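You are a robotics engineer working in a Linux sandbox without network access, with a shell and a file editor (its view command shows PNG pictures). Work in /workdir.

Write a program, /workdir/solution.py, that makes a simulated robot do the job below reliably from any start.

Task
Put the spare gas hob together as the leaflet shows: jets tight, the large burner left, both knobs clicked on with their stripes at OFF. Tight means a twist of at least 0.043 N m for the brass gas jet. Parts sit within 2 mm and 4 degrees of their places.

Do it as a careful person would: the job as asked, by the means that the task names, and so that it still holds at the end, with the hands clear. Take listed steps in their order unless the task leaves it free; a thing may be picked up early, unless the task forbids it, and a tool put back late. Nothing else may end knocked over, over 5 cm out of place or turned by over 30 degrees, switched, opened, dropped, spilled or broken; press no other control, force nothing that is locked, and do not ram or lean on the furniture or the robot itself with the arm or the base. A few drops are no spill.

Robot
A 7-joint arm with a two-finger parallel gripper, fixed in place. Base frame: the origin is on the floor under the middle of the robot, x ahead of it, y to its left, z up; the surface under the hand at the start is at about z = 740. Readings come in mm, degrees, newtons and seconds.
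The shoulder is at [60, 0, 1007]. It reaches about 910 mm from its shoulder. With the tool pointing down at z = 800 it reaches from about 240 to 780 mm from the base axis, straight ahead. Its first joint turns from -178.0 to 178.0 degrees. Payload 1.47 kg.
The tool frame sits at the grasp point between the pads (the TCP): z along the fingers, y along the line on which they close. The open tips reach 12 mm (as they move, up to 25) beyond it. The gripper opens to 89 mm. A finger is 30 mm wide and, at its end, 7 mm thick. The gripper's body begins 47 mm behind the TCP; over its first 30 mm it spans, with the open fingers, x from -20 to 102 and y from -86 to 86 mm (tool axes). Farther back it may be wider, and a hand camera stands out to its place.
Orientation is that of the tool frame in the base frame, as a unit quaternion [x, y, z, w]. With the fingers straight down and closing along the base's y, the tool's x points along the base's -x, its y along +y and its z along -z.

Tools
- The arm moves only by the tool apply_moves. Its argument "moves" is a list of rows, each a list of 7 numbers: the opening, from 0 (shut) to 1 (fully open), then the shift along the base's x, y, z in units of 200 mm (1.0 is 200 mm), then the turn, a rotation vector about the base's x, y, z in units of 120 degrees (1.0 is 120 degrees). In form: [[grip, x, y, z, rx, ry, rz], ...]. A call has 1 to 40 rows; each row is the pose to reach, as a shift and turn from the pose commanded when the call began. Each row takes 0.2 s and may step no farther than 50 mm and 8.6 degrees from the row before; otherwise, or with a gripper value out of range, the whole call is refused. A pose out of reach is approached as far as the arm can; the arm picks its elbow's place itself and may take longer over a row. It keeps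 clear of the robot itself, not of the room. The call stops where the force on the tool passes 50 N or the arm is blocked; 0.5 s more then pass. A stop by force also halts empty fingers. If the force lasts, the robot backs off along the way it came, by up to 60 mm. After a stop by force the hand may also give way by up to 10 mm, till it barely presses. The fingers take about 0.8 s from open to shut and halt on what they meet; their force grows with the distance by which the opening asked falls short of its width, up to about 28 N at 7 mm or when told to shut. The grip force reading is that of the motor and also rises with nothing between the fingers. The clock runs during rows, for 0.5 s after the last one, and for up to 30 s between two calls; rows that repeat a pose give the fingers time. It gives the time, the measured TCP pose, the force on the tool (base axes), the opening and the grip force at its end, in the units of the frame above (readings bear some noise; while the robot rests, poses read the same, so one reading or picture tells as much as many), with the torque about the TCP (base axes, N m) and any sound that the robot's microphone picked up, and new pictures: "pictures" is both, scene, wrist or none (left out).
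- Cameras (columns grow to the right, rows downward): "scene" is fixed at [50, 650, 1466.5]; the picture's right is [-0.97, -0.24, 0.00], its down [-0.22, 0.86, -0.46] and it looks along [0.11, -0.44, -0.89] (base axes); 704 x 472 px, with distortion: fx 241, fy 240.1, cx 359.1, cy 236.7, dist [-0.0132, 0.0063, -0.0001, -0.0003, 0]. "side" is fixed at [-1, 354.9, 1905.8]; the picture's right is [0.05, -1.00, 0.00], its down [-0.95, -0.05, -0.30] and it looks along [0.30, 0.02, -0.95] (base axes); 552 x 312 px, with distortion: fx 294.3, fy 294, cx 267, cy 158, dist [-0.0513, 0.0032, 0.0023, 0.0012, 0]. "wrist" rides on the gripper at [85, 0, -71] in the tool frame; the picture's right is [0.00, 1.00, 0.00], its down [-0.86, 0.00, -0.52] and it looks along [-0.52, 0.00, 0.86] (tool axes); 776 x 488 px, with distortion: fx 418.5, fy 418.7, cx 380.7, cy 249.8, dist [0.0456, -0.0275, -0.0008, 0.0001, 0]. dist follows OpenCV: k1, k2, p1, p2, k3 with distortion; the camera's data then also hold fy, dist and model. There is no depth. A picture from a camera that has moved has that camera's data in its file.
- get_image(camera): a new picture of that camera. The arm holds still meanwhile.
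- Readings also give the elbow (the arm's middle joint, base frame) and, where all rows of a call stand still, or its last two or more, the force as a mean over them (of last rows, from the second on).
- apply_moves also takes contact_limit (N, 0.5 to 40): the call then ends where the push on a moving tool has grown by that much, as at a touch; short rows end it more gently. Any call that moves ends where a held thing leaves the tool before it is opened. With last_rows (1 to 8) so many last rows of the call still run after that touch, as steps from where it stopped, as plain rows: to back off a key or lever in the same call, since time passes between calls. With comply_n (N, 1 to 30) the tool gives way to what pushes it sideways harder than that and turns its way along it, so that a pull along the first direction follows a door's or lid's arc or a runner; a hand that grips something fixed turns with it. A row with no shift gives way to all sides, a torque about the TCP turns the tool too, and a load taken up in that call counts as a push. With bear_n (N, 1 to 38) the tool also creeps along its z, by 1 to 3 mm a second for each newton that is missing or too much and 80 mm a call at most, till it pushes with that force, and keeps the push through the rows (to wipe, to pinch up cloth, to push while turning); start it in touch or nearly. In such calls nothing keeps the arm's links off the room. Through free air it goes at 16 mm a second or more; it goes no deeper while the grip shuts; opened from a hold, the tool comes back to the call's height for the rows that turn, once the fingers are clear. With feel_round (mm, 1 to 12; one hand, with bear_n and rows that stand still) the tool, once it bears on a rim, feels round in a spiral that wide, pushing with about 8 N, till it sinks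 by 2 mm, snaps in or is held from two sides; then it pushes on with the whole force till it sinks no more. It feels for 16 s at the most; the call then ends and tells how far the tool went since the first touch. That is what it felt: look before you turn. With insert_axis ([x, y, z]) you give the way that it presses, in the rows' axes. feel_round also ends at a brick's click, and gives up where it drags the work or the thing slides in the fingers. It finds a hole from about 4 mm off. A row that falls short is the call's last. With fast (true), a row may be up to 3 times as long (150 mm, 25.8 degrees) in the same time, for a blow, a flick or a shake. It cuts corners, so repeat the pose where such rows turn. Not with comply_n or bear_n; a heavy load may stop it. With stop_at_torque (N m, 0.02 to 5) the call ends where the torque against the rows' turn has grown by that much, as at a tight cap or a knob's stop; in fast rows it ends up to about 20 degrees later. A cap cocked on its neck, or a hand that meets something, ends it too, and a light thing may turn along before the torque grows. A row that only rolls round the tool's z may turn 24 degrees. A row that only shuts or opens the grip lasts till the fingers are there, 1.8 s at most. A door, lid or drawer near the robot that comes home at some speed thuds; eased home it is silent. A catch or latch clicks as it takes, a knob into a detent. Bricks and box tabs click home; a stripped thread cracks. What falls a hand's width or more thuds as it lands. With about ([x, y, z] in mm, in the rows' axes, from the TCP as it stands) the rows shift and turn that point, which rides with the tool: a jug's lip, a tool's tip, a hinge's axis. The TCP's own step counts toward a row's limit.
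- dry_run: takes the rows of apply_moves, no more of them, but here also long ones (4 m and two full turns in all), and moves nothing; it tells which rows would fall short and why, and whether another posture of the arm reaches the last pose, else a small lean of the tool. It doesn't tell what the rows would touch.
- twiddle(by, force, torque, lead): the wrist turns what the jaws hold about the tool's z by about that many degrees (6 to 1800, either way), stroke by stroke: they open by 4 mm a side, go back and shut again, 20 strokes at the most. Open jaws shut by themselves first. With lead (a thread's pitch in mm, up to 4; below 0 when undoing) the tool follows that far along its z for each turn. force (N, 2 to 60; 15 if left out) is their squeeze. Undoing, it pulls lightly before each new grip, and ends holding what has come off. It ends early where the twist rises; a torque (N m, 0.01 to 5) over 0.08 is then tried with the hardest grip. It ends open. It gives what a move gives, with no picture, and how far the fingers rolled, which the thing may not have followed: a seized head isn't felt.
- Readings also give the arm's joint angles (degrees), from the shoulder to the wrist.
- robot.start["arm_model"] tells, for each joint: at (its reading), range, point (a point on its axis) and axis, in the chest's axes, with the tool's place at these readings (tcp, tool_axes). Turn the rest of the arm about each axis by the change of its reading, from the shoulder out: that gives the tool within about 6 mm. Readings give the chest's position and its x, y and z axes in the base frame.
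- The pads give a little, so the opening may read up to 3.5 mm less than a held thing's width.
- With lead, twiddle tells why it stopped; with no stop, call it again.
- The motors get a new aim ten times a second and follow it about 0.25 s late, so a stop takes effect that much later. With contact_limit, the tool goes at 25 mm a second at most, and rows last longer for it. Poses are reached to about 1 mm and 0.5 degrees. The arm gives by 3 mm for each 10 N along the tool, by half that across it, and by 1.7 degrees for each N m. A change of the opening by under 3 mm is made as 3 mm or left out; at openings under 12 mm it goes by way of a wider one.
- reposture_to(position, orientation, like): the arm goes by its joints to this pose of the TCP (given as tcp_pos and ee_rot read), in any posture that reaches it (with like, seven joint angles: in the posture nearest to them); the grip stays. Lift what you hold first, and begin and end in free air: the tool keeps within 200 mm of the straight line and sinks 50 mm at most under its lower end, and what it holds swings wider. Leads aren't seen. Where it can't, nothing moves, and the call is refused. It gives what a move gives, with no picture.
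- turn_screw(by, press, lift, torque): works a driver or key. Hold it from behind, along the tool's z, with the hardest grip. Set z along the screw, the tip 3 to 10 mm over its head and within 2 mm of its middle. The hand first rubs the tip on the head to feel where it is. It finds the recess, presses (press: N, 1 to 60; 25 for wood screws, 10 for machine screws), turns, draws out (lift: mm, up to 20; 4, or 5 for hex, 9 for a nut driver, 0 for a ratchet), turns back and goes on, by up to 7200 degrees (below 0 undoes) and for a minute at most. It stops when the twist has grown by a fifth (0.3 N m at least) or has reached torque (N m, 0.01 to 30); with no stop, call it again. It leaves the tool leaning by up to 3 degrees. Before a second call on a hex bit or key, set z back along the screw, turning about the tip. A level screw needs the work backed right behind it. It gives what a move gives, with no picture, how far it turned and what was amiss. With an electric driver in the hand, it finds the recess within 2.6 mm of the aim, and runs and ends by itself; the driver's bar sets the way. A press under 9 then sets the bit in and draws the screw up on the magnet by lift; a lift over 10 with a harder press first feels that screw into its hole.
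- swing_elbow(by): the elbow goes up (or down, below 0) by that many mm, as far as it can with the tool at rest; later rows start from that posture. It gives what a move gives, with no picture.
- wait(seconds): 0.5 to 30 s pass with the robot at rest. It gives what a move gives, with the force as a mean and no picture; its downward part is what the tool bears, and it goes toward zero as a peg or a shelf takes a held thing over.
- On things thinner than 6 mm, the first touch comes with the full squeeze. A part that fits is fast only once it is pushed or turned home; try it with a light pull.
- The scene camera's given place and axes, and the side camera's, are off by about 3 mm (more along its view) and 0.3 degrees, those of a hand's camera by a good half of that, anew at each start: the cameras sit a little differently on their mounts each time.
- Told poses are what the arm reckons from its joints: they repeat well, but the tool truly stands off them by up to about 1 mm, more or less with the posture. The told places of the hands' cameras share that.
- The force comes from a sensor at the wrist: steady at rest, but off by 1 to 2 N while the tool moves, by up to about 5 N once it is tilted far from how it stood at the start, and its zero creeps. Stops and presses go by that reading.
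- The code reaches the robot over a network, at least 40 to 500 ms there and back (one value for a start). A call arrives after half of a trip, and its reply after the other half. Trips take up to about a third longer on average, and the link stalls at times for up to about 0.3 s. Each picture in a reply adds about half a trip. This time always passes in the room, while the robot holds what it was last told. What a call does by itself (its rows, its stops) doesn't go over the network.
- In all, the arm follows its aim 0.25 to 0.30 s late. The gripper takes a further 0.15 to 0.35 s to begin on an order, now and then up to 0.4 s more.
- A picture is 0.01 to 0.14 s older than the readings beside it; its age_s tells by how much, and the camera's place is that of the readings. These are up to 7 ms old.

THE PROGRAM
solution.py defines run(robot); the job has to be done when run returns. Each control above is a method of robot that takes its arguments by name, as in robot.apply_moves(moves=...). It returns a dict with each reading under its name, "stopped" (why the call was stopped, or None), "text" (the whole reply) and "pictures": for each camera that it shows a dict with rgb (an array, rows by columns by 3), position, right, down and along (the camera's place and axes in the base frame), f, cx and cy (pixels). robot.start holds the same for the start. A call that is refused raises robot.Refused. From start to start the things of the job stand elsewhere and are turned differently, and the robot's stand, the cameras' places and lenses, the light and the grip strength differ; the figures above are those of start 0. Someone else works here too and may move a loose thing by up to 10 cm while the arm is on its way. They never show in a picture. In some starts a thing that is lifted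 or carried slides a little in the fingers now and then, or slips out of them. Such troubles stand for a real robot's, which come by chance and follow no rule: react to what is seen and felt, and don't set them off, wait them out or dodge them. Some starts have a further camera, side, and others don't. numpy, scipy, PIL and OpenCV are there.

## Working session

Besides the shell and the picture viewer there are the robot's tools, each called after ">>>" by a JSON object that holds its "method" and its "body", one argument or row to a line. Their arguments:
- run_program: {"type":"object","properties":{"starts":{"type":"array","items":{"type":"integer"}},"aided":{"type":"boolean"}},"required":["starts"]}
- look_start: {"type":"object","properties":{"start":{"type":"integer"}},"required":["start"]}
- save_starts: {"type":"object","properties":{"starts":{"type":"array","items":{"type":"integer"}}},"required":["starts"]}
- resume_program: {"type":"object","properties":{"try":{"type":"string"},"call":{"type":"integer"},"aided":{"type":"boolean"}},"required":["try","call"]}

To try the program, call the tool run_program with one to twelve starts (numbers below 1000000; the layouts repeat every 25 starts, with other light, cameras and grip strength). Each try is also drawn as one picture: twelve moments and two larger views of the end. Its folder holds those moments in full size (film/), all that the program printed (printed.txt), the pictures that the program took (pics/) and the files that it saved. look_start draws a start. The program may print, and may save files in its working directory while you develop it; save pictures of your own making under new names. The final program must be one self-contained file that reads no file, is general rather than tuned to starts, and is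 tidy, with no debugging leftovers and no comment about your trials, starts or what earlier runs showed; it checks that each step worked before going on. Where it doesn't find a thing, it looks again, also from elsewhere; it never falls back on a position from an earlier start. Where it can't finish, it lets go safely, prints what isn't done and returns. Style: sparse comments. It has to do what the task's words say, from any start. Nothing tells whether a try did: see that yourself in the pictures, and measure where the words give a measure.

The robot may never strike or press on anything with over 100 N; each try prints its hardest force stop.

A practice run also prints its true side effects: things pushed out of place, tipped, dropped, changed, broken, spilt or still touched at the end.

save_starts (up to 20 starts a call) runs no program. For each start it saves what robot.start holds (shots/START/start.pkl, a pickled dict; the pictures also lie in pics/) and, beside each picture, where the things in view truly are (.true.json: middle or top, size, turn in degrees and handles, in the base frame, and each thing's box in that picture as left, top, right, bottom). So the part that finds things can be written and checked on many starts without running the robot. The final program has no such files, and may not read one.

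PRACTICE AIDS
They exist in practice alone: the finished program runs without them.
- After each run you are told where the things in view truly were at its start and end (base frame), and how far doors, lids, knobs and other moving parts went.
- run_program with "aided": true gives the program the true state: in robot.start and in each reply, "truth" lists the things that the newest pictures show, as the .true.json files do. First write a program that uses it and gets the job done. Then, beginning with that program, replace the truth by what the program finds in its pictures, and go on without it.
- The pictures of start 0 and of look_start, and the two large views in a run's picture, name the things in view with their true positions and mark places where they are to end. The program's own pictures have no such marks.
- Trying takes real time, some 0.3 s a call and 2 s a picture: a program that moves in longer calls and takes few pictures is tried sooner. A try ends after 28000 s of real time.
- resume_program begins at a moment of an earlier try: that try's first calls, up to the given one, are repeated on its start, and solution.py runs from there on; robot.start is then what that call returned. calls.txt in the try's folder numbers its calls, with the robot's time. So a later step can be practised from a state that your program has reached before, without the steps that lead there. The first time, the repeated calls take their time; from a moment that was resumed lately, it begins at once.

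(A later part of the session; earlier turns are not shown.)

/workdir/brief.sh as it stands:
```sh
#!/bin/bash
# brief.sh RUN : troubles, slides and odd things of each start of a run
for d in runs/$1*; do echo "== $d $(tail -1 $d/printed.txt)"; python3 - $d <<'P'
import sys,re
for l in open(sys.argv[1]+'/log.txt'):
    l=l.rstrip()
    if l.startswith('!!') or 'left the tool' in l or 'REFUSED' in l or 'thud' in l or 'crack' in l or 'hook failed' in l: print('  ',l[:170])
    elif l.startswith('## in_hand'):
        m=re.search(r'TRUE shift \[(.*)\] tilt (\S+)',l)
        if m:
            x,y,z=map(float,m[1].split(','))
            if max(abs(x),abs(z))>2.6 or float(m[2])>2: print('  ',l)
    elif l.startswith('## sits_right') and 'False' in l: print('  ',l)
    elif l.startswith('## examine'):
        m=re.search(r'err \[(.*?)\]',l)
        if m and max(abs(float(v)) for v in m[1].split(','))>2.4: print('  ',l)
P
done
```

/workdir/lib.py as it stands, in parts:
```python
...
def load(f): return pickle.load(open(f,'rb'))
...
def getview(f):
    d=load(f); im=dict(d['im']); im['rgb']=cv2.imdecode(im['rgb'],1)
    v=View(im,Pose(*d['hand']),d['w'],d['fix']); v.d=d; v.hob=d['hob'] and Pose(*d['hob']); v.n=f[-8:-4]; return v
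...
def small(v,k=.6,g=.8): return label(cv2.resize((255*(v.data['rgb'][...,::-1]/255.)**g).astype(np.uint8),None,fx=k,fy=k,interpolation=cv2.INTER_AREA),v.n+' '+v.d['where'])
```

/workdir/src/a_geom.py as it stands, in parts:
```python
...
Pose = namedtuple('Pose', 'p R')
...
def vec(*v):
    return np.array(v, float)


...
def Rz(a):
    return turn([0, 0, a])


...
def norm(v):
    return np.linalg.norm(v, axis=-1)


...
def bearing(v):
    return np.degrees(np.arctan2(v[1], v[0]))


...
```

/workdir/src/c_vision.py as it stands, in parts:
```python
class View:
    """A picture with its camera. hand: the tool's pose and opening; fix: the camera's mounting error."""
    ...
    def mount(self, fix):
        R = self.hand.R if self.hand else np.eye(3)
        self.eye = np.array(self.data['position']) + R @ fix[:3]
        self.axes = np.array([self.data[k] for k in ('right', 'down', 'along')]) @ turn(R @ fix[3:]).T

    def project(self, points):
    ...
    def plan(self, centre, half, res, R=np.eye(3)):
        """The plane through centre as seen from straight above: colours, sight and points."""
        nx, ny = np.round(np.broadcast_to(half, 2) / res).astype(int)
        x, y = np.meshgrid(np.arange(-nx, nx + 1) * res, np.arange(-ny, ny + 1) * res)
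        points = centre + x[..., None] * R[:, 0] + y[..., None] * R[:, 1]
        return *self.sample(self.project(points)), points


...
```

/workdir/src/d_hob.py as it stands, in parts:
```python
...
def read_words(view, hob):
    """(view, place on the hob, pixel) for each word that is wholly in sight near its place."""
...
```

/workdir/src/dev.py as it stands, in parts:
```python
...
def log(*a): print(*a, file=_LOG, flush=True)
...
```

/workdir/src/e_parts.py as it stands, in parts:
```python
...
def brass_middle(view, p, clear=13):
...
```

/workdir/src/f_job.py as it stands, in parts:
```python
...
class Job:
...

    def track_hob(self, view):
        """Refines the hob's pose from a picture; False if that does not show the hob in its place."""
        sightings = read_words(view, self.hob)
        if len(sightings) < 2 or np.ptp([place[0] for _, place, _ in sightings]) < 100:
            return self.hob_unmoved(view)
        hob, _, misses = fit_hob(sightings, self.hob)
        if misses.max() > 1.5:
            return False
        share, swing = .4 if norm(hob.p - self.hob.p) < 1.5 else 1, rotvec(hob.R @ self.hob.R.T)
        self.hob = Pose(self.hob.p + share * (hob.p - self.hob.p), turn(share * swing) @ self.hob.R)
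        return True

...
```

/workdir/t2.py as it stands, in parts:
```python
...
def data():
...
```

```bash
cd /workdir; ./brief.sh 020
```

```text
== runs/020_start0 calls 475 pictures 109 time 835.0
   !! advance the large cap is no longer where it was
== runs/020_start2 calls 541 pictures 126 time 1147.7
== runs/020_start3 calls 503 pictures 115 time 1057.2
   !! examine cannot get a view of it
   !! advance the drip ring does not go down on its seat
== runs/020_start5 calls 431 pictures 111 time 824.8
   ## in_hand drip ring shift [1.8, -2.1, 0.0] tilt 2.0 share 0.68 TRUE shift [-2.1, 0.5, 2.9] tilt 0
   ## sits_right large cap -1 False err [0.2, 2.2, -0.5] true tilt 0 yaw 161.0 mine 48.2 z [820.0, 835.0]
   !! advance the large cap does not sit right
   !! advance the large cap is not to be found
== runs/020_start6 calls 580 pictures 150 time 1221.7
   !! advance the jet is no longer where it was
   !! advance the jet is no longer where it was
   !! advance the jet is no longer where it was
   !! advance the jet is no longer where it was
   !! examine cannot get a view of it
   !! examine cannot get a view of it
   !! examine cannot get a view of it
   !! examine cannot get a view of it
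   !! examine cannot get a view of it
   !! examine cannot get a view of it
   !! examine cannot get a view of it
   !! examine cannot get a view of it
   !! examine cannot get a view of it
   !! fit the knob would not go on
== runs/020_start7 calls 487 pictures 113 time 1015.1
   !! advance the large cap is no longer where it was
== runs/020_start8 calls 498 pictures 115 time 966.7
   !! advance stopped in row 10: the arm was blocked (arm near the robot's body); the commanded pose is now the measured one
== runs/020_start9 calls 490 pictures 117 time 1016.2
```

```bash
cd /workdir; grep -E '^(##|!!)' runs/020_start5/log.txt | grep -vE 'DONE|choose|is_fast' | cut -c4-150 | sed 's/ true tilt/ T/; s/in_hand/ih/; s/track_hob/th/' | grep -E 'locate|calib|th |sits|lower_home|adv|ih'
```

```text
locate_hob True [546.8, 452.3, 790.0] -42.91 err [-2.1, 0.0] 0.09
calibrate [1.12, -2.15, -1.44, -0.07, 0.06, -1.16] [545.4, 453.6, 790.0] -41.84 err [-3.5, 1.3] 1.16
ih jet shift [-0.6, -0.3, -0.0] tilt -1.0 share 1.00 TRUE shift [0.1, 0.2, -0.3] tilt 0
ih jet shift [0.5, -1.0, 0.0] tilt -0.1 share 0.93 TRUE shift [-0.3, 0.2, 0.7] tilt 0
lower_home short 2.9
th True 3 [547.5, 453.6, 790.0] -41.96 err [-1.4, 1.4] 1.04
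sits_right jet -1 True err [-2.0, 0.4, 0.0] T 0 yaw 133.0 mine 48.0 z [790.0, 808.0]
ih jet shift [-1.8, -0.4, -0.0] tilt -2.2 share 0.96 TRUE shift [-1.0, 0.6, -0.3] tilt 0
ih jet shift [-0.4, -0.3, -0.0] tilt -0.9 share 1.00 TRUE shift [-0.8, 0.4, 0.2] tilt 0
lower_home short 2.9
th True 4 [547.1, 453.3, 790.0] -41.97 err [-1.7, 1.1] 1.03
sits_right jet 1 True err [0.6, 2.4, 0.0] T 0 yaw 127.0 mine 48.0 z [790.0, 808.0]
ih mixing tube shift [-0.2, -0.6, -0.0] tilt -0.6 share 1.00 TRUE shift [0.4, -0.1, -0.5] tilt 0
ih mixing tube shift [-0.4, -1.2, -0.0] tilt -0.8 share 1.00 TRUE shift [-0.1, -0.4, -0.7] tilt 0
lower_home short -1.3
th True 2 [547.0, 453.2, 790.0] -41.91 err [-0.9, 1.0] 1.09
sits_right mixing tube -1 True err [-1.5, -0.0, 0.0] T 0 yaw -51.0 mine 48.1 z [790.0, 816.0]
ih mixing tube shift [-0.3, -0.2, -0.1] tilt 0.5 share 0.93 TRUE shift [-1.0, 0.7, -0.1] tilt 0
ih mixing tube shift [-0.7, -0.5, -0.1] tilt -0.3 share 0.93 TRUE shift [-0.7, 0.4, 0.0] tilt 0
lower_home short 0.3
th True 4 [545.6, 451.8, 790.0] -41.82 err [-2.3, -0.4] 1.18
sits_right mixing tube 1 True err [-0.8, 1.1, 0.0] T 0 yaw 78.0 mine 48.2 z [790.0, 816.0]
ih drip ring shift [0.9, -0.2, 0.0] tilt 0.5 share 0.94 TRUE shift [0.7, 0.8, 1.1] tilt 0
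ih drip ring shift [1.2, 0.5, -0.0] tilt 1.1 share 0.66 TRUE shift [0.8, 1.1, 1.8] tilt 1
lower_home short 1.7
th True 3 [547.7, 453.4, 790.0] -41.84 err [-0.2, 1.2] 1.16
th True 2 [547.3, 453.5, 790.0] -41.83 err [-0.5, 1.2] 1.17
sits_right drip ring -1 True err [-0.2, -0.8, 0.5] T 0 yaw 99.0 mine 48.2 z [790.0, 805.0]
ih drip ring shift [0.5, -1.1, -0.0] tilt 0.4 share 0.84 TRUE shift [-1.2, -0.2, 0.8] tilt 0
ih drip ring shift [1.8, -2.1, 0.0] tilt 2.0 share 0.68 TRUE shift [-2.1, 0.5, 2.9] tilt 0
lower_home short 1.6
th True 4 [546.0, 451.7, 790.0] -41.81 err [-1.9, -0.5] 1.19
sits_right drip ring 1 True err [-0.5, 3.0, 0.5] T 0 yaw 151.0 mine 48.2 z [790.0, 805.0]
ih large crown shift [0.8, -0.2, -0.0] tilt 0.2 share 0.86 TRUE shift [0.2, 0.2, 0.5] tilt 0
ih large crown shift [-0.1, -1.4, 0.0] tilt 0.5 share 0.92 TRUE shift [-0.8, -0.5, 1.1] tilt 0
lower_home short 0.5
th True 2 [547.0, 453.1, 790.0] -41.79 err [-0.9, 0.8] 1.21
sits_right large crown -1 True err [-0.6, 0.7, 0.0] T 0 yaw -133.0 mine 48.2 z [808.0, 826.0]
ih small crown shift [0.2, -0.5, 0.1] tilt -0.4 share 0.88 TRUE shift [-0.3, 0.6, 0.0] tilt 0
ih small crown shift [-1.2, -0.5, -0.4] tilt -2.6 share 0.79 TRUE shift [0.3, 0.3, -0.1] tilt 0
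lower_home short 0.1
th True 3 [545.8, 451.8, 790.0] -41.82 err [-2.0, -0.4] 1.18
sits_right small crown 1 True err [-2.6, 2.1, 0.0] T 0 yaw 148.0 mine 48.2 z [808.0, 826.0]
ih large cap shift [0.9, -0.4, 0.0] tilt -3.1 share 0.76 TRUE shift [-0.8, 0.6, -0.1] tilt 0
ih large cap shift [-0.2, -0.6, 0.0] tilt 0.4 share 0.87 TRUE shift [-0.8, 0.7, 0.1] tilt 0
lower_home short 0.9
th True 3 [547.6, 452.3, 790.0] -41.85 err [-0.3, 0.1] 1.15
th True 2 [546.9, 453.6, 790.0] -41.77 err [-1.0, 1.4] 1.23
sits_right large cap -1 False err [0.2, 2.2, -0.5] T 0 yaw 161.0 mine 48.2 z [820.0, 835.0]
advance the large cap does not sit right
th True 3 [545.8, 452.5, 790.0] -41.78 err [-2.1, 0.3] 1.22
advance the large cap is not to be found
```

```bash
cd /workdir && grep -E '^(##|!!)|PIC.*grip' runs/020_start6/log.txt | cut -c1-150 | head -50; grep -B12 -m1 'cannot get' runs/020_start6/log.txt | cut -c1-200; echo; grep -B8 -A8 -m1 'cannot get' runs/020_start3/log.txt | cut -c1-200;  echo; grep -B12 -A3 -m1 'does not go down' runs/020_start3/log.txt | cut -c1-220; echo; grep -B8 -A6 -m1 'blocked' runs/020_start8/log.txt | cut -c1-220
```

```text
## locate_hob True [520.5, 477.1, 790.0] -44.95 err [-0.4, -1.7] 0.05
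## calibrate [2.04, -0.1, -1.1, -0.21, -0.13, 0.01] [521.5, 477.1, 790.0] -45.02 err [0.5, -1.7] -0.02
## examine jet at [107.0, -221.0, -50.0] -> [434.1, 248.6, 747.0] up 0 err [1.1, -0.6, -0.0] true tilt 90 yaw -26.0 mine 152.0
## choose_grasp twist -61 pitch 0 roll 0 slack 270 intr 0
34 PIC advance.lay_jet.grip
## hob_unmoved False 0
## examine jet at [-0.0, -105.0, 0.0] -> [439.7, 409.3, 797.0] up 0 err [1.2, 0.1, 0.0] true tilt 90 yaw -135.0 mine 136.0
## examine jet at [-1.0, -106.0, 0.0] -> [447.3, 402.7, 790.0] up 1 err [1.3, -0.3, 0.0] true tilt 0 yaw 148.0 mine 0.0
## choose_grasp twist 0 pitch 0 roll 0 slack 162 intr 0
70 PIC _run_module_as_main.advance.grip
!! advance the jet is no longer where it was
## track_hob True 3 [521.5, 477.1, 790.0] -45.04 err [0.6, -1.7] -0.04
## examine jet at [0.0, -105.0, 0.0] -> [447.6, 402.7, 790.0] up 1 err [1.6, -0.3, 0.0] true tilt 0 yaw 148.0 mine 0.0
## choose_grasp twist -15 pitch 0 roll 0 slack 161 intr 0
76 PIC _run_module_as_main.advance.grip
!! advance the jet is no longer where it was
## track_hob True 3 [521.6, 477.0, 790.0] -45.06 err [0.7, -1.8] -0.06
## examine jet at [0.0, -105.0, 0.0] -> [447.5, 402.7, 790.0] up 1 err [1.5, -0.3, 0.0] true tilt 0 yaw 148.0 mine 0.0
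## choose_grasp twist 15 pitch 0 roll 0 slack 161 intr 0
82 PIC _run_module_as_main.advance.grip
## in_hand jet shift [-0.2, -0.3, -0.0] tilt 0.3 share 0.96 TRUE shift [-0.6, -1.3, -0.1] tilt 0
## in_hand jet shift [0.1, -0.2, 0.0] tilt -0.0 share 0.93 TRUE shift [-1.1, -0.5, 0.2] tilt 0
## lower_home short 2.8
## is_fast True
## track_hob True 2 [521.4, 477.0, 790.0] -45.07 err [0.4, -1.7] -0.07
## sits_right jet -1 True err [1.2, -0.7, 0.0] true tilt 0 yaw 140.0 mine 44.9 z [790.0, 808.0]
## fit DONE jet -1 setbacks 2.5 t 239.4 cpu 12
## examine jet at [56.0, -267.0, -50.0] -> [362.1, 253.4, 747.0] up 0 err [0.7, -1.3, -0.0] true tilt 90 yaw -33.0 mine 148.0
## choose_grasp twist -71 pitch 0 roll 0 slack 327 intr 0
117 PIC advance.lay_jet.grip
## hob_unmoved False 0
## examine jet at [0.0, -105.0, 0.0] -> [439.6, 409.7, 797.0] up 0 err [1.1, -0.6, 0.0] true tilt 90 yaw -135.0 mine 136.0
## examine jet at [-1.0, -105.0, 0.0] -> [447.5, 403.0, 790.0] up 1 err [1.5, -0.0, 0.0] true tilt 0 yaw 147.0 mine 0.0
## choose_grasp twist 0 pitch 0 roll 0 slack 161 intr 0
158 PIC _run_module_as_main.advance.grip
!! advance the jet is no longer where it was
## track_hob True 3 [521.4, 476.9, 790.0] -45.07 err [0.5, -1.8] -0.07
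## examine jet at [0.0, -105.0, 0.0] -> [447.4, 403.0, 790.0] up 1 err [1.4, -0.0, 0.0] true tilt 0 yaw 147.0 mine 0.0
## choose_grasp twist -15 pitch 0 roll 0 slack 161 intr 0
168 PIC _run_module_as_main.advance.grip
!! advance the jet is no longer where it was
## track_hob True 3 [521.6, 476.9, 790.0] -45.08 err [0.6, -1.9] -0.08
## examine jet at [-0.0, -105.0, 0.0] -> [447.4, 402.9, 790.0] up 1 err [1.4, -0.1, 0.0] true tilt 0 yaw 147.0 mine 0.0
## choose_grasp twist 15 pitch 0 roll 0 slack 161 intr 0
178 PIC _run_module_as_main.advance.grip
## in_hand jet shift [-0.4, -0.3, -0.0] tilt -0.1 share 0.96 TRUE shift [0.4, -1.3, -0.5] tilt 0
## in_hand jet shift [-1.2, -0.3, 0.0] tilt -1.8 share 0.96 TRUE shift [-0.5, -0.6, -0.8] tilt 0
## lower_home short 2.7
## is_fast True
## track_hob True 3 [521.4, 477.0, 790.0] -45.07 err [0.4, -0.8] -0.07
487 look_at.travel.go t 942.8 [82.1, 595.3, 988.3] F [-0.2, 0.5, 0.5] Mz 0.0 w 88.8 q [51, 9, 38, 114, -10, 34, 7] 
488 PIC find.survey.look_at
489 look_at.travel.go t 945.3 [255.2, 404.2, 987.4] F [-0.6, 0.7, 0.7] Mz -0.03 w 88.8 q [41, -22, 22, 143, 16, 33, -12] 
490 PIC find.survey.look_at
491 look_at.travel.go t 948.6 [448.5, 212.2, 988.3] F [-0.5, 0.7, 0.6] Mz -0.04 w 88.8 q [18, -22, 10, 144, 7, 33, -6] 
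492 PIC find.survey.look_at
493 look_at.travel.go t 950.9 [639.0, 37.6, 988.4] F [-0.2, 1.1, 0.6] Mz -0.05 w 88.8 q [4, 5, 0, 117, 0, 33, 0] 
494 PIC find.survey.look_at
495 look_at.travel.go t 953.1 [807.9, 165.0, 986.9] F [-0.2, 0.6, 0.0] Mz -0.04 w 88.8 q [11, 44, 3, 59, -3, 52, 1] 
496 PIC find.survey.look_at
497 look_at.travel.go t 956.2 [490.3, 444.3, 988.7] F [0.1, 0.2, 0.6] Mz 0.0 w 88.8 q [29, 12, 18, 109, -7, 35, 5] 
498 PIC advance.find.look_at
!! examine cannot get a view of it

88 advance.put_in_place.tighten t 210.8 [746.1, 184.6, 820.0] F [-0.1, -0.2, -0.9] Mz 0.15 w 13.7 q [14, 62, 2, 46, -2, 71, 6] 
89 put_in_place.tighten.grip t 212.1 [746.1, 184.6, 820.0] F [-0.1, -0.3, -0.9] Mz -0.01 w 21.8 q [14, 62, 2, 46, -2, 71, 6] 
90 look_at.rise.go t 213.1 [745.6, 184.3, 843.2] F [0.0, -0.1, -0.6] Mz -0.01 w 21.5 q [14, 61, 2, 45, -2, 74, 6] 
91 look_at.travel.go t 214.6 [649.0, 126.4, 928.8] F [-0.3, -0.4, -1.4] Mz 0.01 w 3.7 q [10, 13, 3, 117, -2, 25, 1] 
92 PIC sits_right.watch_hob.look_at
## track_hob True 2 [751.1, 95.4, 790.0] -86.86 err [-1.9, -1.9] -0.86
## sits_right jet -1 True err [0.3, -1.7, 0.0] true tilt 0 yaw 88.0 mine 3.1 z [790.0, 808.0]
## fit DONE jet -1 setbacks 0.5 t 214.6 cpu 10
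!! examine cannot get a view of it
93 look_at.travel.go t 220.8 [641.4, 68.6, 929.2] F [-0.3, 0.2, -1.0] Mz -0.02 w 3.7 q [6, 10, 1, 121, 0, 24, 0] 
94 PIC _run_module_as_main.watch_hob.look_at
## track_hob True 3 [751.3, 95.2, 790.0] -86.89 err [-1.7, -2.2] -0.89
95 look_at.travel.go t 227.7 [471.9, -40.5, 849.1] F [-0.5, -0.8, -1.9] Mz 0.05 w 88.8 q [-1, -8, -6, 160, -6, 3, 4] 
96 look_at.travel.go t 228.6 [472.5, -40.6, 823.3] F [-0.8, -0.4, -0.9] Mz 0.03 w 88.8 q [-2, -3, -5, 160, -6, -3, 5] 
97 PIC find.examine.look_at
## examine jet at [124.0, -259.0, -50.0] -> [500.5, -50.6, 747.0] up 0 err [-1.1, -0.6, 0.0] true tilt 90 yaw 94.0 mine -86.0
## choose_grasp twist 99 pitch 0 roll 0 slack 282 intr 0

264 travel.rise.go t 570.4 [518.1, -211.3, 866.1] F [-1.1, -0.3, -1.6] Mz 0.0 w 4.1 q [-25, 14, 0, 118, 0, 49, 6] 
265 carry.travel.go t 573.2 [755.5, 61.4, 866.1] F [-1.2, -0.5, -1.3] Mz 0.0 w 4.1 q [0, 56, 10, 50, -8, 75, 8] 
266 PIC advance.put_in_place.carry_to_hob
## in_hand drip ring shift [-1.0, -0.8, -0.0] tilt -0.4 share 0.85 TRUE shift [-0.4, -0.9, 0.9] tilt 0
## in_hand drip ring shift [-0.9, -1.0, -0.0] tilt 0.1 share 0.80 TRUE shift [0.3, -0.6, 1.8] tilt 0
267 put_in_place.lower_home.go t 574.4 [755.7, 60.5, 850.1] F [-1.1, -0.5, -1.4] Mz 0.01 w 4.1 q [0, 57, 10, 51, -8, 73, 8] 
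268 lower_home.lower.go t 576.1 [756.1, 61.1, 846.5] F [-1.1, -0.5, -0.9] Mz 0.0 w 4.1 q [0, 57, 10, 51, -8, 72, 8] stopped in row 5: TOUCH
269 advance.put_in_place.lower_home t 593.5 [755.8, 61.1, 844.4] F [-1.6, -0.5, 3.1] Mz -0.02 w 4.4 q [1, 57, 8, 51, -8, 73, 9] the tool went since the first touch: [-0.5, 0.1, -2.0]
270 lower_home.lower.go t 595.0 [756.1, 61.2, 843.9] F [-0.9, 0.2, 2.2] Mz 0.0 w 4.4 q [2, 57, 8, 51, -8, 72, 10] stopped in row 4: TOUCH
271 advance.put_in_place.lower_home t 611.9 [755.6, 63.1, 844.3] F [-1.3, -0.7, 3.2] Mz -0.02 w 4.4 q [2, 57, 8, 52, -7, 72, 12] the tool went since the first touch: [-0.4, 2.0, 0.3]
272 lower_home.lower.go t 613.2 [755.6, 62.6, 843.8] F [-1.4, -0.4, 1.8] Mz -0.01 w 4.4 q [2, 57, 8, 52, -7, 72, 11] stopped in row 4: TOUCH
## lower_home short 24.0
!! advance the drip ring does not go down on its seat
273 recover.is_fast.go t 615.5 [755.8, 63.5, 855.4] F [-1.2, -0.7, -1.4] Mz 0.0 w 4.1 q [2, 57, 8, 50, -7, 74, 10] 
## is_fast False
274 travel.rise.go t 616.4 [755.5, 63.2, 866.2] F [-1.0, -0.9, -1.5] Mz 0.0 w 4.1 q [2, 56, 8, 49, -7, 76, 10] 

460 PIC find.examine.look_at
## examine knob at [-166.0, -214.0, -50.0] -> [190.9, 422.9, 740.0] up 1 err [-0.1, -0.1, 0.5] true tilt 0 yaw -140.0 mine -52.2
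## choose_grasp twist -125 pitch 0 roll 0 slack 281 intr 0
461 grip.rise.go t 904.6 [184.4, 396.5, 888.1] F [0.2, 0.9, 0.6] Mz 0.0 w 88.7 q [48, -17, 29, 157, 26, 14, -19] 
462 grip.travel.go t 908.6 [191.1, 423.5, 887.7] F [0.3, 1.0, 0.4] Mz -0.01 w 23.6 q [-23, -15, 93, 129, 20, 52, 110] 
463 swing_elbow t 909.7 [191.4, 423.0, 887.8] F [0.6, 0.8, 0.5] Mz -0.02 w 23.6 q [-24, -10, 95, 130, 12, 50, 116] out of reach, approached as far as the arm can: row 1
464 grip.travel.go t 910.9 [190.9, 422.5, 805.2] F [0.3, 0.8, 0.0] Mz 0.01 w 23.6 q [-45, -22, 118, 132, 31, 41, 102] 
465 PIC _run_module_as_main.advance.grip
466 grip.lower.go t 913.9 [189.9, 422.4, 785.6] F [0.4, 0.6, 0.4] Mz 0.0 w 23.6 q [-48, -25, 122, 133, 36, 39, 100] stops so far: 1 stopped in row 10: the arm was blocked (arm near the robot's body)
!! advance stopped in row 10: the arm was blocked (arm near the robot's body); the commanded pose is now the measured one
467 recover.rise.go t 915.2 [190.2, 422.7, 887.3] F [0.2, 0.9, 0.1] Mz -0.02 w 23.6 q [-22, -10, 93, 130, 13, 50, 116] stops so far: 1
468 look_at.travel.go t 918.8 [396.5, 356.2, 928.6] F [1.0, 1.0, 0.1] Mz -0.01 w 3.7 q [7, -9, 40, 141, 13, 21, -10] stops so far: 1
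469 swing_elbow t 919.9 [396.3, 356.4, 928.4] F [0.8, 0.9, 0.0] Mz -0.02 w 3.7 q [7, -9, 40, 141, 13, 21, -10] out of reach, approached as far as the arm can: row 1 stops so far: 1
470 PIC _run_module_as_main.watch_hob.look_at
## track_hob True 1 [462.7, 447.4, 790.0] -46.90 err [-1.3, -0.8] 0.10
```

```bash
cd /workdir && cat > stats.py <<'E'
import sys,re,glob,numpy as np
from collections import defaultdict
for d in sorted(sum((glob.glob(f'runs/{r}*') for r in sys.argv[1:]),[])):
    L=open(d+'/log.txt').read().split('\n'); ih=[]; out=[]
    for i,l in enumerate(L):
        m=re.match(r'## in_hand (.*?) shift \[(.*?)\] tilt (\S+) share (\S+) TRUE shift \[(.*)\] tilt (\S+)',l)
        if m: ih.append((m[1],np.array(eval(m[2])),float(m[4]),np.array(eval(m[5])),m[6]))
        if l.startswith('## lower_home') and len(ih)>=2:
            a,b=ih[-2:]; j=i-1; feel=[]
            while not L[j].startswith('##'):
                m=re.search(r'first touch: (\[.*?\])',L[j])
                if m: feel.append(m[1].replace(' ',''))
                j-=1
            dz=b[3]-a[3]
            out.append(f"{a[0].split()[-1][:3]}:{dz[2]:+.1f}/{b[1][0]-a[1][0]:+.1f}"+(' F'+''.join(feel[::-1]) if feel else ''))
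    print(d[5:],' '.join(out))
E
python3 stats.py 018 019 020; grep -h -E '^## (calibrate|locate_hob)' runs/01[89]*/log.txt runs/020*/log.txt | cut -c1-130
```

```text
018_start1 jet:-0.5/-0.7 jet:+0.0/+0.1 F[-1.3,0.3,-3.0] tub:+0.8/+0.2 tub:-0.4/+1.8 F[-0.9,0.1,-0.1] rin:+0.9/-0.6 F[1.6,1.1,-0.1] rin:+0.7/-1.9 F[-0.1,0.7,-23.7] cro:+1.1/+0.9 cro:+0.0/-1.5 cap:+0.3/-1.0 cap:+0.3/-1.0 sup:-0.2/-0.4 sup:-0.1/-1.1 kno:+1.0/-3.0 F[0.4,2.2,-7.7] kno:+0.0/-3.3 F[1.3,2.7,-7.7]
019_start0 jet:+0.7/+0.3
019_start10 jet:+0.3/+0.3 jet:+0.3/+0.0 F[-1.9,1.0,-3.4] tub:-0.2/+0.4 tub:+0.4/+0.4 rin:+0.7/-0.3 F[-1.6,-1.8,-25.6] rin:+0.7/+0.3 cro:-1.1/-0.4 cro:-0.8/-0.4 cap:+0.1/-0.8 cap:+0.7/+0.2 sup:-0.8/+0.0 F[-0.2,-0.4,-0.8] sup:+0.0/-0.5 kno:-0.1/+0.1 F[-0.4,0.2,-5.8] kno:+0.2/+0.2
019_start3 jet:+1.6/+1.3 F[-0.9,0.9,-3.0]
019_start4 jet:-1.0/-0.8 jet:-1.5/+0.1 tub:+0.8/+0.8 tub:+0.0/+0.4 F[0.5,0.6,-0.1] rin:+0.2/+0.7 F[0.1,-2.2,-25.2] rin:+0.1/-0.2 F[-0.1,-0.3,-23.8] cro:-0.3/-0.3 cro:-1.2/-0.7 cap:+0.6/-0.8 cap:+0.9/-0.2 sup:+5.0/-3.9 F[-1.5,-0.1,-1.2] sup:-0.3/+0.6 F[-0.1,0.1,-0.1] kno:+0.8/-0.9 kno:+0.4/-0.9 F[-0.1,-0.2,0.1]
020_start0 jet:-0.5/+0.2 jet:+0.7/+0.2 F[-0.8,-1.2,-2.7] tub:+0.5/-0.5 tub:-0.1/+0.0 rin:+0.8/+0.0 F[0.9,-0.6,-24.4] rin:+0.4/+0.3 F[0.8,-2.5,-24.4] cro:+0.1/+0.4 cro:-0.6/+0.0 cap:+0.8/-0.6 cap:+1.0/+0.7 sup:-0.2/+0.4 sup:+0.4/-0.8 F[-1.8,-0.4,-0.1] kno:+0.2/+0.4 kno:+0.2/-0.6 F[-0.1,0.2,-5.8]
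020_start2 jet:-0.3/-0.5 F[0.5,-0.7,-2.6] jet:-0.2/-0.4 F[-0.6,-1.7,-3.3] tub:-0.4/-0.6 F[0.4,0.7,0.0] tub:+0.7/+1.1 F[-1.5,-1.0,0.1] rin:+1.0/+0.8 F[-0.3,1.1,-24.9][1.2,-3.4,0.0] rin:+0.3/-0.2 F[0.1,-0.7,-24.5][-0.5,-1.8,0.1] cro:-0.7/-0.4 cro:-1.0/+0.0 F[-1.6,-1.1,-8.0] cap:-1.0/-1.7 cap:+0.3/-1.4 sup:-0.2/-0.5 F[1.4,2.3,-0.9][0.1,-1.3,-0.5] sup:-0.3/+0.5 F[-1.3,-0.6,-6.0] kno:+0.0/+0.3 F[0.9,0.8,-6.4] kno:-0.1/-0.5 F[-1.7,-1.1,-7.6]
020_start3 jet:+0.2/+0.5 F[-0.6,0.8,-3.0] jet:+1.1/+0.7 F[1.3,1.7,-4.0] tub:-0.5/-0.7 F[-0.5,0.1,-14.9] tub:+0.0/-1.0 F[0.6,0.7,-14.9] rin:+0.5/+0.0 F[1.1,0.8,-23.0][-1.2,2.8,0.0] rin:+0.9/+0.1 F[-0.5,0.1,-2.0][-0.4,2.0,0.3] rin:+0.7/-0.5 F[1.3,1.6,-25.2] cro:-0.9/-0.9 cro:+0.1/-0.6 cap:+0.5/-0.5 F[1.0,1.8,-0.2] cap:+0.9/+0.8 sup:-0.5/+0.4 F[-2.0,-0.3,-1.0] sup:+0.8/+0.1 F[0.0,0.6,-0.2] kno:+0.8/-0.1 kno:+0.5/+0.1 F[1.2,0.2,-6.4]
020_start5 jet:+1.0/+1.1 F[2.4,-0.7,-3.9] jet:+0.5/+1.4 F[-1.0,-3.0,-4.0] tub:-0.2/-0.2 F[0.3,0.0,0.0] tub:+0.1/-0.4 F[-0.4,-0.5,-15.0] rin:+0.7/+0.3 F[2.8,0.9,-25.7][-3.4,-0.4,0.0] rin:+2.1/+1.3 F[-0.4,-1.9,-24.3][0.7,-2.9,0.1] cro:+0.6/-0.9 F[0.5,0.7,-6.4] cro:-0.1/-1.4 F[0.2,-3.9,-8.0] cap:+0.2/-1.1
020_start6 jet:+0.3/+0.3 F[-0.7,-0.7,-2.5] jet:-0.3/-0.8 tub:-0.9/-0.6 tub:-1.0/+0.6 rin:+0.6/+0.1 rin:+1.1/+0.9 cro:-0.5/-1.0 cro:+0.2/+0.4 cap:-0.3/-0.6 F[2.1,-0.1,-0.1] cap:+0.0/-0.5 sup:+0.9/-0.8 sup:-0.3/-0.2 kno:-0.1/+0.0 F[-0.3,-0.2,-5.6]
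020_start7 jet:+0.7/+0.1 F[-1.1,-0.1,-2.5] jet:-0.1/-0.3 F[-1.0,0.1,-2.4] tub:-0.5/-0.8 tub:+0.5/-0.9 F[1.4,0.5,0.0] rin:+0.5/-0.5 F[0.5,-0.9,-24.6] rin:+1.9/+1.3 cro:+0.1/-0.2 cro:+0.1/-0.7 cap:+0.8/-0.3 cap:+1.1/-0.3 sup:+0.0/-0.5 F[-0.7,0.7,-1.8] sup:+0.4/+0.9 kno:-0.2/-0.7 F[-1.1,-0.2,-6.6] kno:-0.1/-1.0 F[-0.7,-0.2,-6.1]
020_start8 jet:-0.6/-0.2 jet:+0.0/+0.0 tub:+0.0/+0.2 tub:+0.5/+0.0 rin:+0.2/-0.5 F[1.4,-0.6,-0.1] rin:+0.0/-0.6 F[1.0,-1.1,-24.7] cro:-1.3/-0.7 cro:-0.1/+0.4 cap:+0.0/-0.8 cap:-0.1/-0.5 sup:+0.0/-0.6 sup:+0.7/-0.5 kno:+1.1/-0.3 F[0.2,-0.5,-5.9] kno:+0.2/-0.2
020_start9 jet:-0.6/-0.1 jet:-0.8/-1.2 tub:-0.1/-1.3 tub:+0.1/+0.7 F[-1.8,0.0,0.0] rin:+1.6/+1.0 F[0.2,0.1,-24.2] rin:+0.9/+0.5 F[-1.7,0.5,-24.7] cro:+0.3/-0.1 cro:-0.9/-1.1 cap:+0.4/+0.0 cap:+0.1/-0.6 sup:+0.1/-0.4 sup:+0.3/+0.0 kno:+0.0/-0.3 F[-0.4,-0.2,-5.7] kno:+0.8/-0.7 F[0.4,0.6,-6.3]
## locate_hob True [438.7, 451.1, 790.0] -44.83 err [0.8, -1.7] 0.17
## calibrate [-1.38, -0.28, 1.07, -0.05, -0.12, 0.06] [437.9, 450.3, 790.0] -44.83 err [-0.1, -2.4] 0.17
## locate_hob True [456.6, 410.2, 790.0] -41.22 err [-1.2, 0.6] -0.22
## calibrate [0.64, 0.3, -0.42, -0.19, -0.16, -0.37] [457.5, 409.5, 790.0] -40.89 err [-0.4, -0.2] 0.11
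## locate_hob True [508.9, -403.0, 790.0] -135.22 err [0.1, -2.1] -0.22
## calibrate [-2.23, -3.75, 0.44, -0.43, -0.15, -0.37] [507.9, -400.6, 790.0] -135.09 err [-0.9, 0.3] -0.09
## locate_hob True [751.7, 94.9, 790.0] -86.28 err [-1.3, -2.4] -0.28
## calibrate [-0.04, -1.28, 0.67, -0.23, -0.12, 0.41] [751.4, 95.5, 790.0] -86.77 err [-1.6, -1.8] -0.77
## locate_hob True [462.4, 504.7, 790.0] -44.75 err [-0.6, -1.1] 0.25
## calibrate [0.95, -0.54, 0.27, -0.2, -0.17, 0.07] [462.6, 504.4, 790.0] -44.89 err [-0.3, -1.4] 0.11
## locate_hob True [456.5, 410.0, 790.0] -41.25 err [-1.4, 0.3] -0.25
## calibrate [0.6, 0.48, -0.48, -0.14, -0.15, -0.36] [457.4, 409.4, 790.0] -40.90 err [-0.4, -0.2] 0.10
## locate_hob True [539.9, 451.1, 790.0] -44.60 err [0.0, -0.7] 0.40
## calibrate [-0.57, -0.57, 1.55, 0.06, -0.14, -0.72] [539.4, 450.8, 790.0] -43.95 err [-0.5, -1.0] 1.05
## locate_hob True [539.4, 450.6, 790.0] -43.93 err [-0.5, -1.1] 1.07
## locate_hob True [751.6, 95.0, 790.0] -86.31 err [-1.5, -2.3] -0.31
## calibrate [0.35, -1.63, 1.11, -0.33, -0.29, 0.44] [751.5, 95.5, 790.0] -86.82 err [-1.6, -1.8] -0.82
## locate_hob True [546.8, 452.3, 790.0] -42.91 err [-2.1, 0.0] 0.09
## calibrate [1.12, -2.15, -1.44, -0.07, 0.06, -1.16] [545.4, 453.6, 790.0] -41.84 err [-3.5, 1.3] 1.16
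## locate_hob True [520.5, 477.1, 790.0] -44.95 err [-0.4, -1.7] 0.05
## calibrate [2.04, -0.1, -1.1, -0.21, -0.13, 0.01] [521.5, 477.1, 790.0] -45.02 err [0.5, -1.7] -0.02
## locate_hob True [694.5, -40.9, 790.0] -91.66 err [-1.8, -1.0] 0.34
## calibrate [0.22, -1.36, 0.74, -0.21, -0.02, -0.08] [694.9, -40.6, 790.0] -91.70 err [-1.4, -0.7] 0.30
## locate_hob True [462.9, 448.0, 790.0] -47.17 err [-1.1, -0.3] -0.17
## calibrate [-0.19, -0.29, -0.75, -0.02, 0.05, -0.25] [462.7, 447.1, 790.0] -46.92 err [-1.3, -1.2] 0.08
## locate_hob True [679.5, 97.0, 790.0] -94.52 err [-1.2, 1.5] 0.48
## calibrate [0.9, -0.12, -0.02, -0.15, -0.17, -0.33] [679.8, 96.4, 790.0] -94.28 err [-1.0, 0.9] 0.72
```

```bash
cd /workdir && cat > t11.py <<'E'
from lib import *
ims=[small(getview(f'runs/020_start6/v{n:04d}.pkl'),.62) for n in (70,76,82,158)]
cv2.imwrite('m.png',np.vstack([np.hstack(ims[:2]),np.hstack(ims[2:])]))
for n in (70,76,82,158):
    v=getview(f'runs/020_start6/v{n:04d}.pkl'); p=vec(447.4,402.8,799); print(brass_middle(v,p,8))
    rgb,seen,pts=v.plan(p,15,.25); y=np.log((rgb[...,1]+6)/(rgb[...,2]+6)); off=norm(pts-p); print(np.percentile(y[off<13],[50,80,92]),seen[off<8].mean())
E
python3 t11.py
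```

```text
[450.46755232 405.57269451 799.00000126]
[0.55602914 0.90945661 1.17618471] 1.0
[451.22347967 405.09627949 798.9999496 ]
[0.3765358  0.90966266 1.17412882] 1.0
[447.50545309 402.65636589 799.00000851]
[0.54717666 1.03368068 1.22627155] 1.0
[450.43028625 405.70252436 798.99996406]
[0.56419265 0.92054427 1.19680053] 1.0
```

View /workdir/m.png

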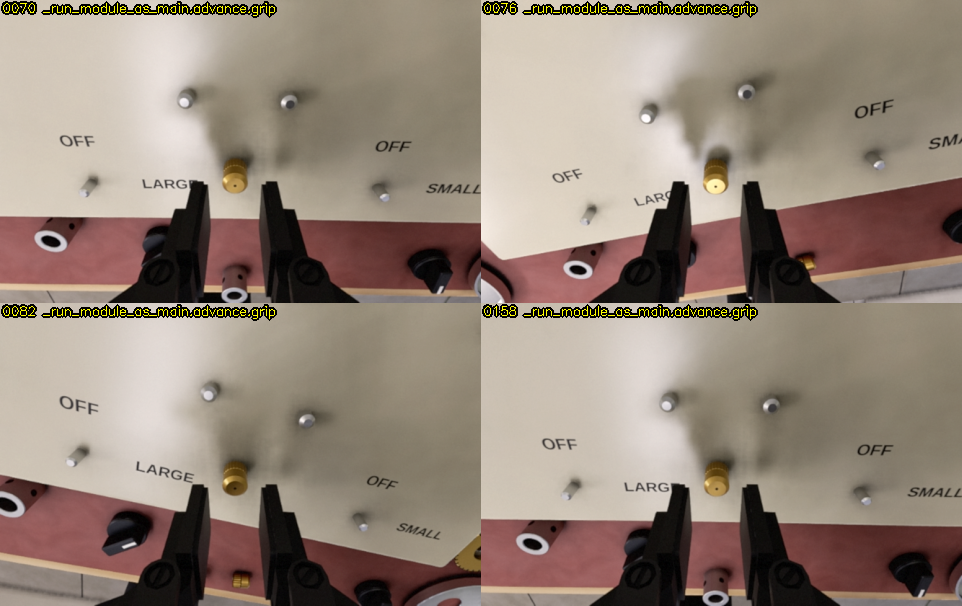

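```bash
cd /workdir && cat > t12.py <<'E'
from lib import *
import os
runs=['018_start1','019_start10','019_start4']+[f'020_start{i}' for i in (0,2,3,5,6,7,8,9)]
D={}
for r in runs:
    r=r+'/' if False else r
    log=open(f'runs/{r}/log.txt').read().split('\n')
    fs=[(f'runs/{r}/v{int(l.split()[0]):04d}.pkl',l) for l in log if ' PIC ' in l]
    # truth of studs: mean over all pictures of parts sitting on each burner
    views=[getview(f) for f,l in fs]
    hob=[v.hob for v in views if 'survey' in v.d['where']][0]
    pts={}
    for v in views:
        for t in v.d['T']:
            q=(np.array(t['centre'])-hob.p)@hob.R
            for s in (-1,1):
                for name,y,z in (('brass gas jet',0,799),('iron pan support',0,818),('black gas knob',-118,805)):
                    if t['name']==name and np.hypot(q[0]-88*s,q[1]-y)<5 and abs(t['centre'][2]-z)<1.1: pts.setdefault((s,name,y),[]).append(t['centre'][:2])
    A=np.array([(88*s,y) for s,n,y in pts],float); B=np.array([np.mean(v,0) for v in pts.values()])
    fit=least_squares(lambda x:(x[:2]+A@Rz(x[2])[:2,:2].T-B).ravel(),[*hob.p[:2],bearing(hob.R[:,0])])
    S=[]
    for v in views:
        w=v.d['where']; kind='cal' if 'calibrate' in w else 'sur' if 'survey' in w and int(v.n)<40 else 'loc' if 'locate' in w and int(v.n)<10 else 'late'
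        s=read_words(v,hob)
        if s: S.append((kind,dict(v.data,rgb=np.zeros((4,4,3))),tuple(v.hand),[(pl,px) for _,pl,px in s],w))
    D[r]=(fit.x,tuple(hob),S); print(r,fit.x.round(2),len(A),np.abs(fit.fun).max().round(2),[(k,len(s)) for k,_,_,s,_ in S if k!='late'],len(S))
pickle.dump(D,open('caldata.pkl','wb'))
E
time python3 t12.py
```

```text
018_start1 [437.54 451.59 -44.79] 6 0.58 [('loc', 4), ('cal', 3), ('cal', 4), ('cal', 3), ('cal', 4), ('cal', 3), ('cal', 3), ('sur', 2), ('sur', 2)] 43
019_start10 [ 507.44 -400.53 -135.43] 6 0.31 [('loc', 3), ('cal', 3), ('cal', 3), ('cal', 3), ('cal', 3), ('cal', 3), ('cal', 3), ('sur', 2), ('sur', 2)] 48
019_start4 [462.53 505.09 -44.77] 6 0.93 [('loc', 2), ('loc', 3), ('cal', 3), ('cal', 4), ('cal', 3), ('cal', 3), ('cal', 3), ('cal', 3), ('sur', 2), ('sur', 3)] 50
020_start0 [457.18 409.15 -41.08] 6 0.67 [('loc', 2), ('cal', 3), ('cal', 3), ('cal', 3), ('cal', 3), ('cal', 3), ('cal', 3), ('sur', 2), ('sur', 2)] 50
020_start2 [539.52 450.94 -44.74] 6 0.18 [('loc', 3), ('cal', 3), ('cal', 3), ('cal', 3), ('cal', 4), ('cal', 3), ('cal', 3), ('sur', 2), ('sur', 2)] 63
020_start3 [752.55  97.5  -85.87] 6 0.48 [('loc', 3), ('cal', 3), ('cal', 3), ('cal', 3), ('cal', 3), ('cal', 3), ('cal', 3), ('sur', 2), ('sur', 2)] 57
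020_start5 [547.6  451.13 -43.  ] 2 0.05 [('loc', 3), ('cal', 2), ('cal', 3), ('cal', 3), ('cal', 2), ('cal', 3), ('cal', 3), ('sur', 3), ('sur', 2)] 63
020_start6 [520.52 477.57 -44.82] 5 0.54 [('loc', 3), ('cal', 3), ('cal', 2), ('cal', 3), ('cal', 3), ('cal', 3), ('sur', 2), ('sur', 2)] 76
020_start7 [694.65 -40.22 -91.53] 6 0.81 [('loc', 3), ('cal', 3), ('cal', 3), ('cal', 3), ('cal', 3), ('cal', 3), ('cal', 3), ('sur', 2), ('sur', 2)] 51
020_start8 [463.03 447.4  -46.86] 6 0.85 [('loc', 3), ('cal', 3), ('cal', 3), ('cal', 3), ('cal', 3), ('cal', 3), ('cal', 3), ('sur', 2), ('sur', 2)] 50
020_start9 [679.72  95.97 -94.42] 6 0.5 [('loc', 3), ('cal', 3), ('cal', 2), ('cal', 3), ('cal', 3), ('cal', 3), ('cal', 3), ('sur', 3), ('sur', 3)] 52
real	0m40.223s
user	0m35.043s
sys	0m2.775s
```

```bash
cd /workdir && cat > t13.py <<'E'
from lib import *
D=load('caldata.pkl')
def fit(S,hob,wp,wr,wv,fs=.3):
    V=[(View(d,Pose(*h)),s) for k,d,h,s,w in S]
    n=len(V)
    def misses(x):
        pose=Pose(hob.p+vec(x[0],x[1],0),hob.R@Rz(x[2])); out=[]
        for i,(v,s) in enumerate(V):
            v.mount(x[3:9]); pts=pose.p+np.array([p for p,_ in s])@pose.R.T
            if wv: pts=pts+x[9+3*i:12+3*i]
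            out.append(((v.project(pts)-np.array([q for _,q in s]))*(norm(pts-v.eye)/v.data['f'])[:,None]).ravel())
        e=np.concatenate(out); e=np.sign(e)*fs*np.sqrt(2*(np.sqrt(1+(e/fs)**2)-1))
        return np.r_[e,x[3:6]*wp,x[6:9]*wr,x[9:]*wv]
    x=least_squares(misses,np.zeros(9+3*n*(wv>0))).x
    return vec(hob.p[0]+x[0],hob.p[1]+x[1],bearing(hob.R[:,0])+x[2]),x[3:9]
def studs(x): return x[:2]+np.array([[-88,0],[88,0],[-88,-118],[88,-118]])@Rz(x[2])[:2,:2].T
for kinds,wp,wr,wv in ((('cal',),.05,.3,0),(('cal',),.15,1.5,0),(('cal',),.1,1.,.4),(('cal','sur','loc'),.1,1.,0),(('cal','sur','loc'),.1,1.,.4),(('cal','sur','loc'),.1,1.,.2),(('cal','sur','loc','late'),.1,1.,0)):
    E=[];Y=[];F=[]
    for r,(t,hob,S) in D.items():
        x,fix=fit([s for s in S if s[0] in kinds][:30],Pose(*hob),wp,wr,wv); E.append(norm(studs(x)-studs(t))); Y.append(x[2]-t[2]); F.append(fix[5])
    E=np.array(E); print(kinds,wp,wr,wv,'rms',np.sqrt((E**2).mean(0)).round(2),'max',E.max().round(2),'\n   yaw',np.round(Y,2),'\n   roll',np.round(F,2),'\n   stud',E[:,:2].max(1).round(1))
E
time python3 t13.py
```

```text
('cal',) 0.05 0.3 0 rms [1.3  1.6  0.93 1.31] max 3.3 
   yaw [-0.05  0.34 -0.13  0.17  0.77 -0.95  0.95 -0.2  -0.17 -0.06  0.14] 
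   roll [ 0.06 -0.36  0.07 -0.35 -0.7   0.43 -0.95  0.01 -0.08 -0.25 -0.32] 
   stud [1.3 0.9 0.9 0.6 1.4 3.3 3.3 1.2 0.6 0.6 0.5]
('cal',) 0.15 1.5 0 rms [0.88 1.13 0.81 1.07] max 2.46 
   yaw [ 0.01  0.16 -0.02 -0.05  0.24 -0.53  0.19 -0.12 -0.18 -0.24 -0.06] 
   roll [ 0.01 -0.08  0.01 -0.1  -0.15  0.09 -0.13 -0.02 -0.02 -0.06 -0.09] 
   stud [1.2 0.6 0.7 0.6 1.1 2.5 1.6 1.  0.6 0.8 0.2]
('cal',) 0.1 1.0 0.4 rms [0.88 1.05 0.87 1.04] max 2.27 
   yaw [ 0.09  0.08 -0.01 -0.08  0.22 -0.41  0.07 -0.08 -0.18 -0.27 -0.09] 
   roll [-0.08 -0.03 -0.03 -0.08 -0.13  0.06 -0.04 -0.04 -0.03 -0.04 -0.06] 
   stud [1.2 0.6 0.6 0.7 1.1 2.3 1.4 1.  0.7 0.9 0.3]
('cal', 'sur', 'loc') 0.1 1.0 0 rms [0.99 1.06 0.88 0.96] max 1.93 
   yaw [-0.11 -0.07  0.03 -0.03 -0.19 -0.18 -0.03 -0.13 -0.05 -0.15 -0.09] 
   roll [ 0.15  0.03 -0.03 -0.12  0.3  -0.26  0.09 -0.14 -0.11 -0.17 -0.03] 
   stud [1.4 0.7 0.6 0.6 1.8 1.9 1.2 1.  0.3 0.7 0.2]
('cal', 'sur', 'loc') 0.1 1.0 0.4 rms [0.95 1.05 0.87 0.97] max 2.04 
   yaw [-0.07 -0.04  0.03 -0.05 -0.09 -0.22 -0.01 -0.11 -0.09 -0.19 -0.12] 
   roll [ 0.11  0.04 -0.01 -0.1   0.2  -0.15  0.05 -0.08 -0.09 -0.14  0.01] 
   stud [1.4 0.7 0.6 0.6 1.6 2.  1.2 0.9 0.5 0.7 0.4]
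('cal', 'sur', 'loc') 0.1 1.0 0.2 rms [0.9  1.05 0.84 1.  ] max 2.21 
   yaw [-0.02  0.02  0.01 -0.07  0.04 -0.3   0.02 -0.09 -0.12 -0.23 -0.12] 
   roll [ 0.06  0.01 -0.   -0.08  0.08 -0.07  0.02 -0.07 -0.06 -0.09  0.  ] 
   stud [1.2 0.6 0.6 0.6 1.3 2.2 1.3 0.9 0.6 0.8 0.4]
('cal', 'sur', 'loc', 'late') 0.1 1.0 0 rms [0.92 1.04 0.85 0.98] max 2.11 
   yaw [-0.06 -0.    0.08 -0.01  0.   -0.3  -0.01 -0.16 -0.04 -0.11 -0.05] 
   roll [ 0.14 -0.01 -0.08 -0.13  0.18 -0.18  0.03 -0.17 -0.13 -0.26 -0.1 ] 
   stud [1.4 0.4 0.7 0.5 1.4 2.1 1.2 1.3 0.2 0.6 0.2]
real	0m11.352s
user	0m11.258s
sys	0m0.090s
```

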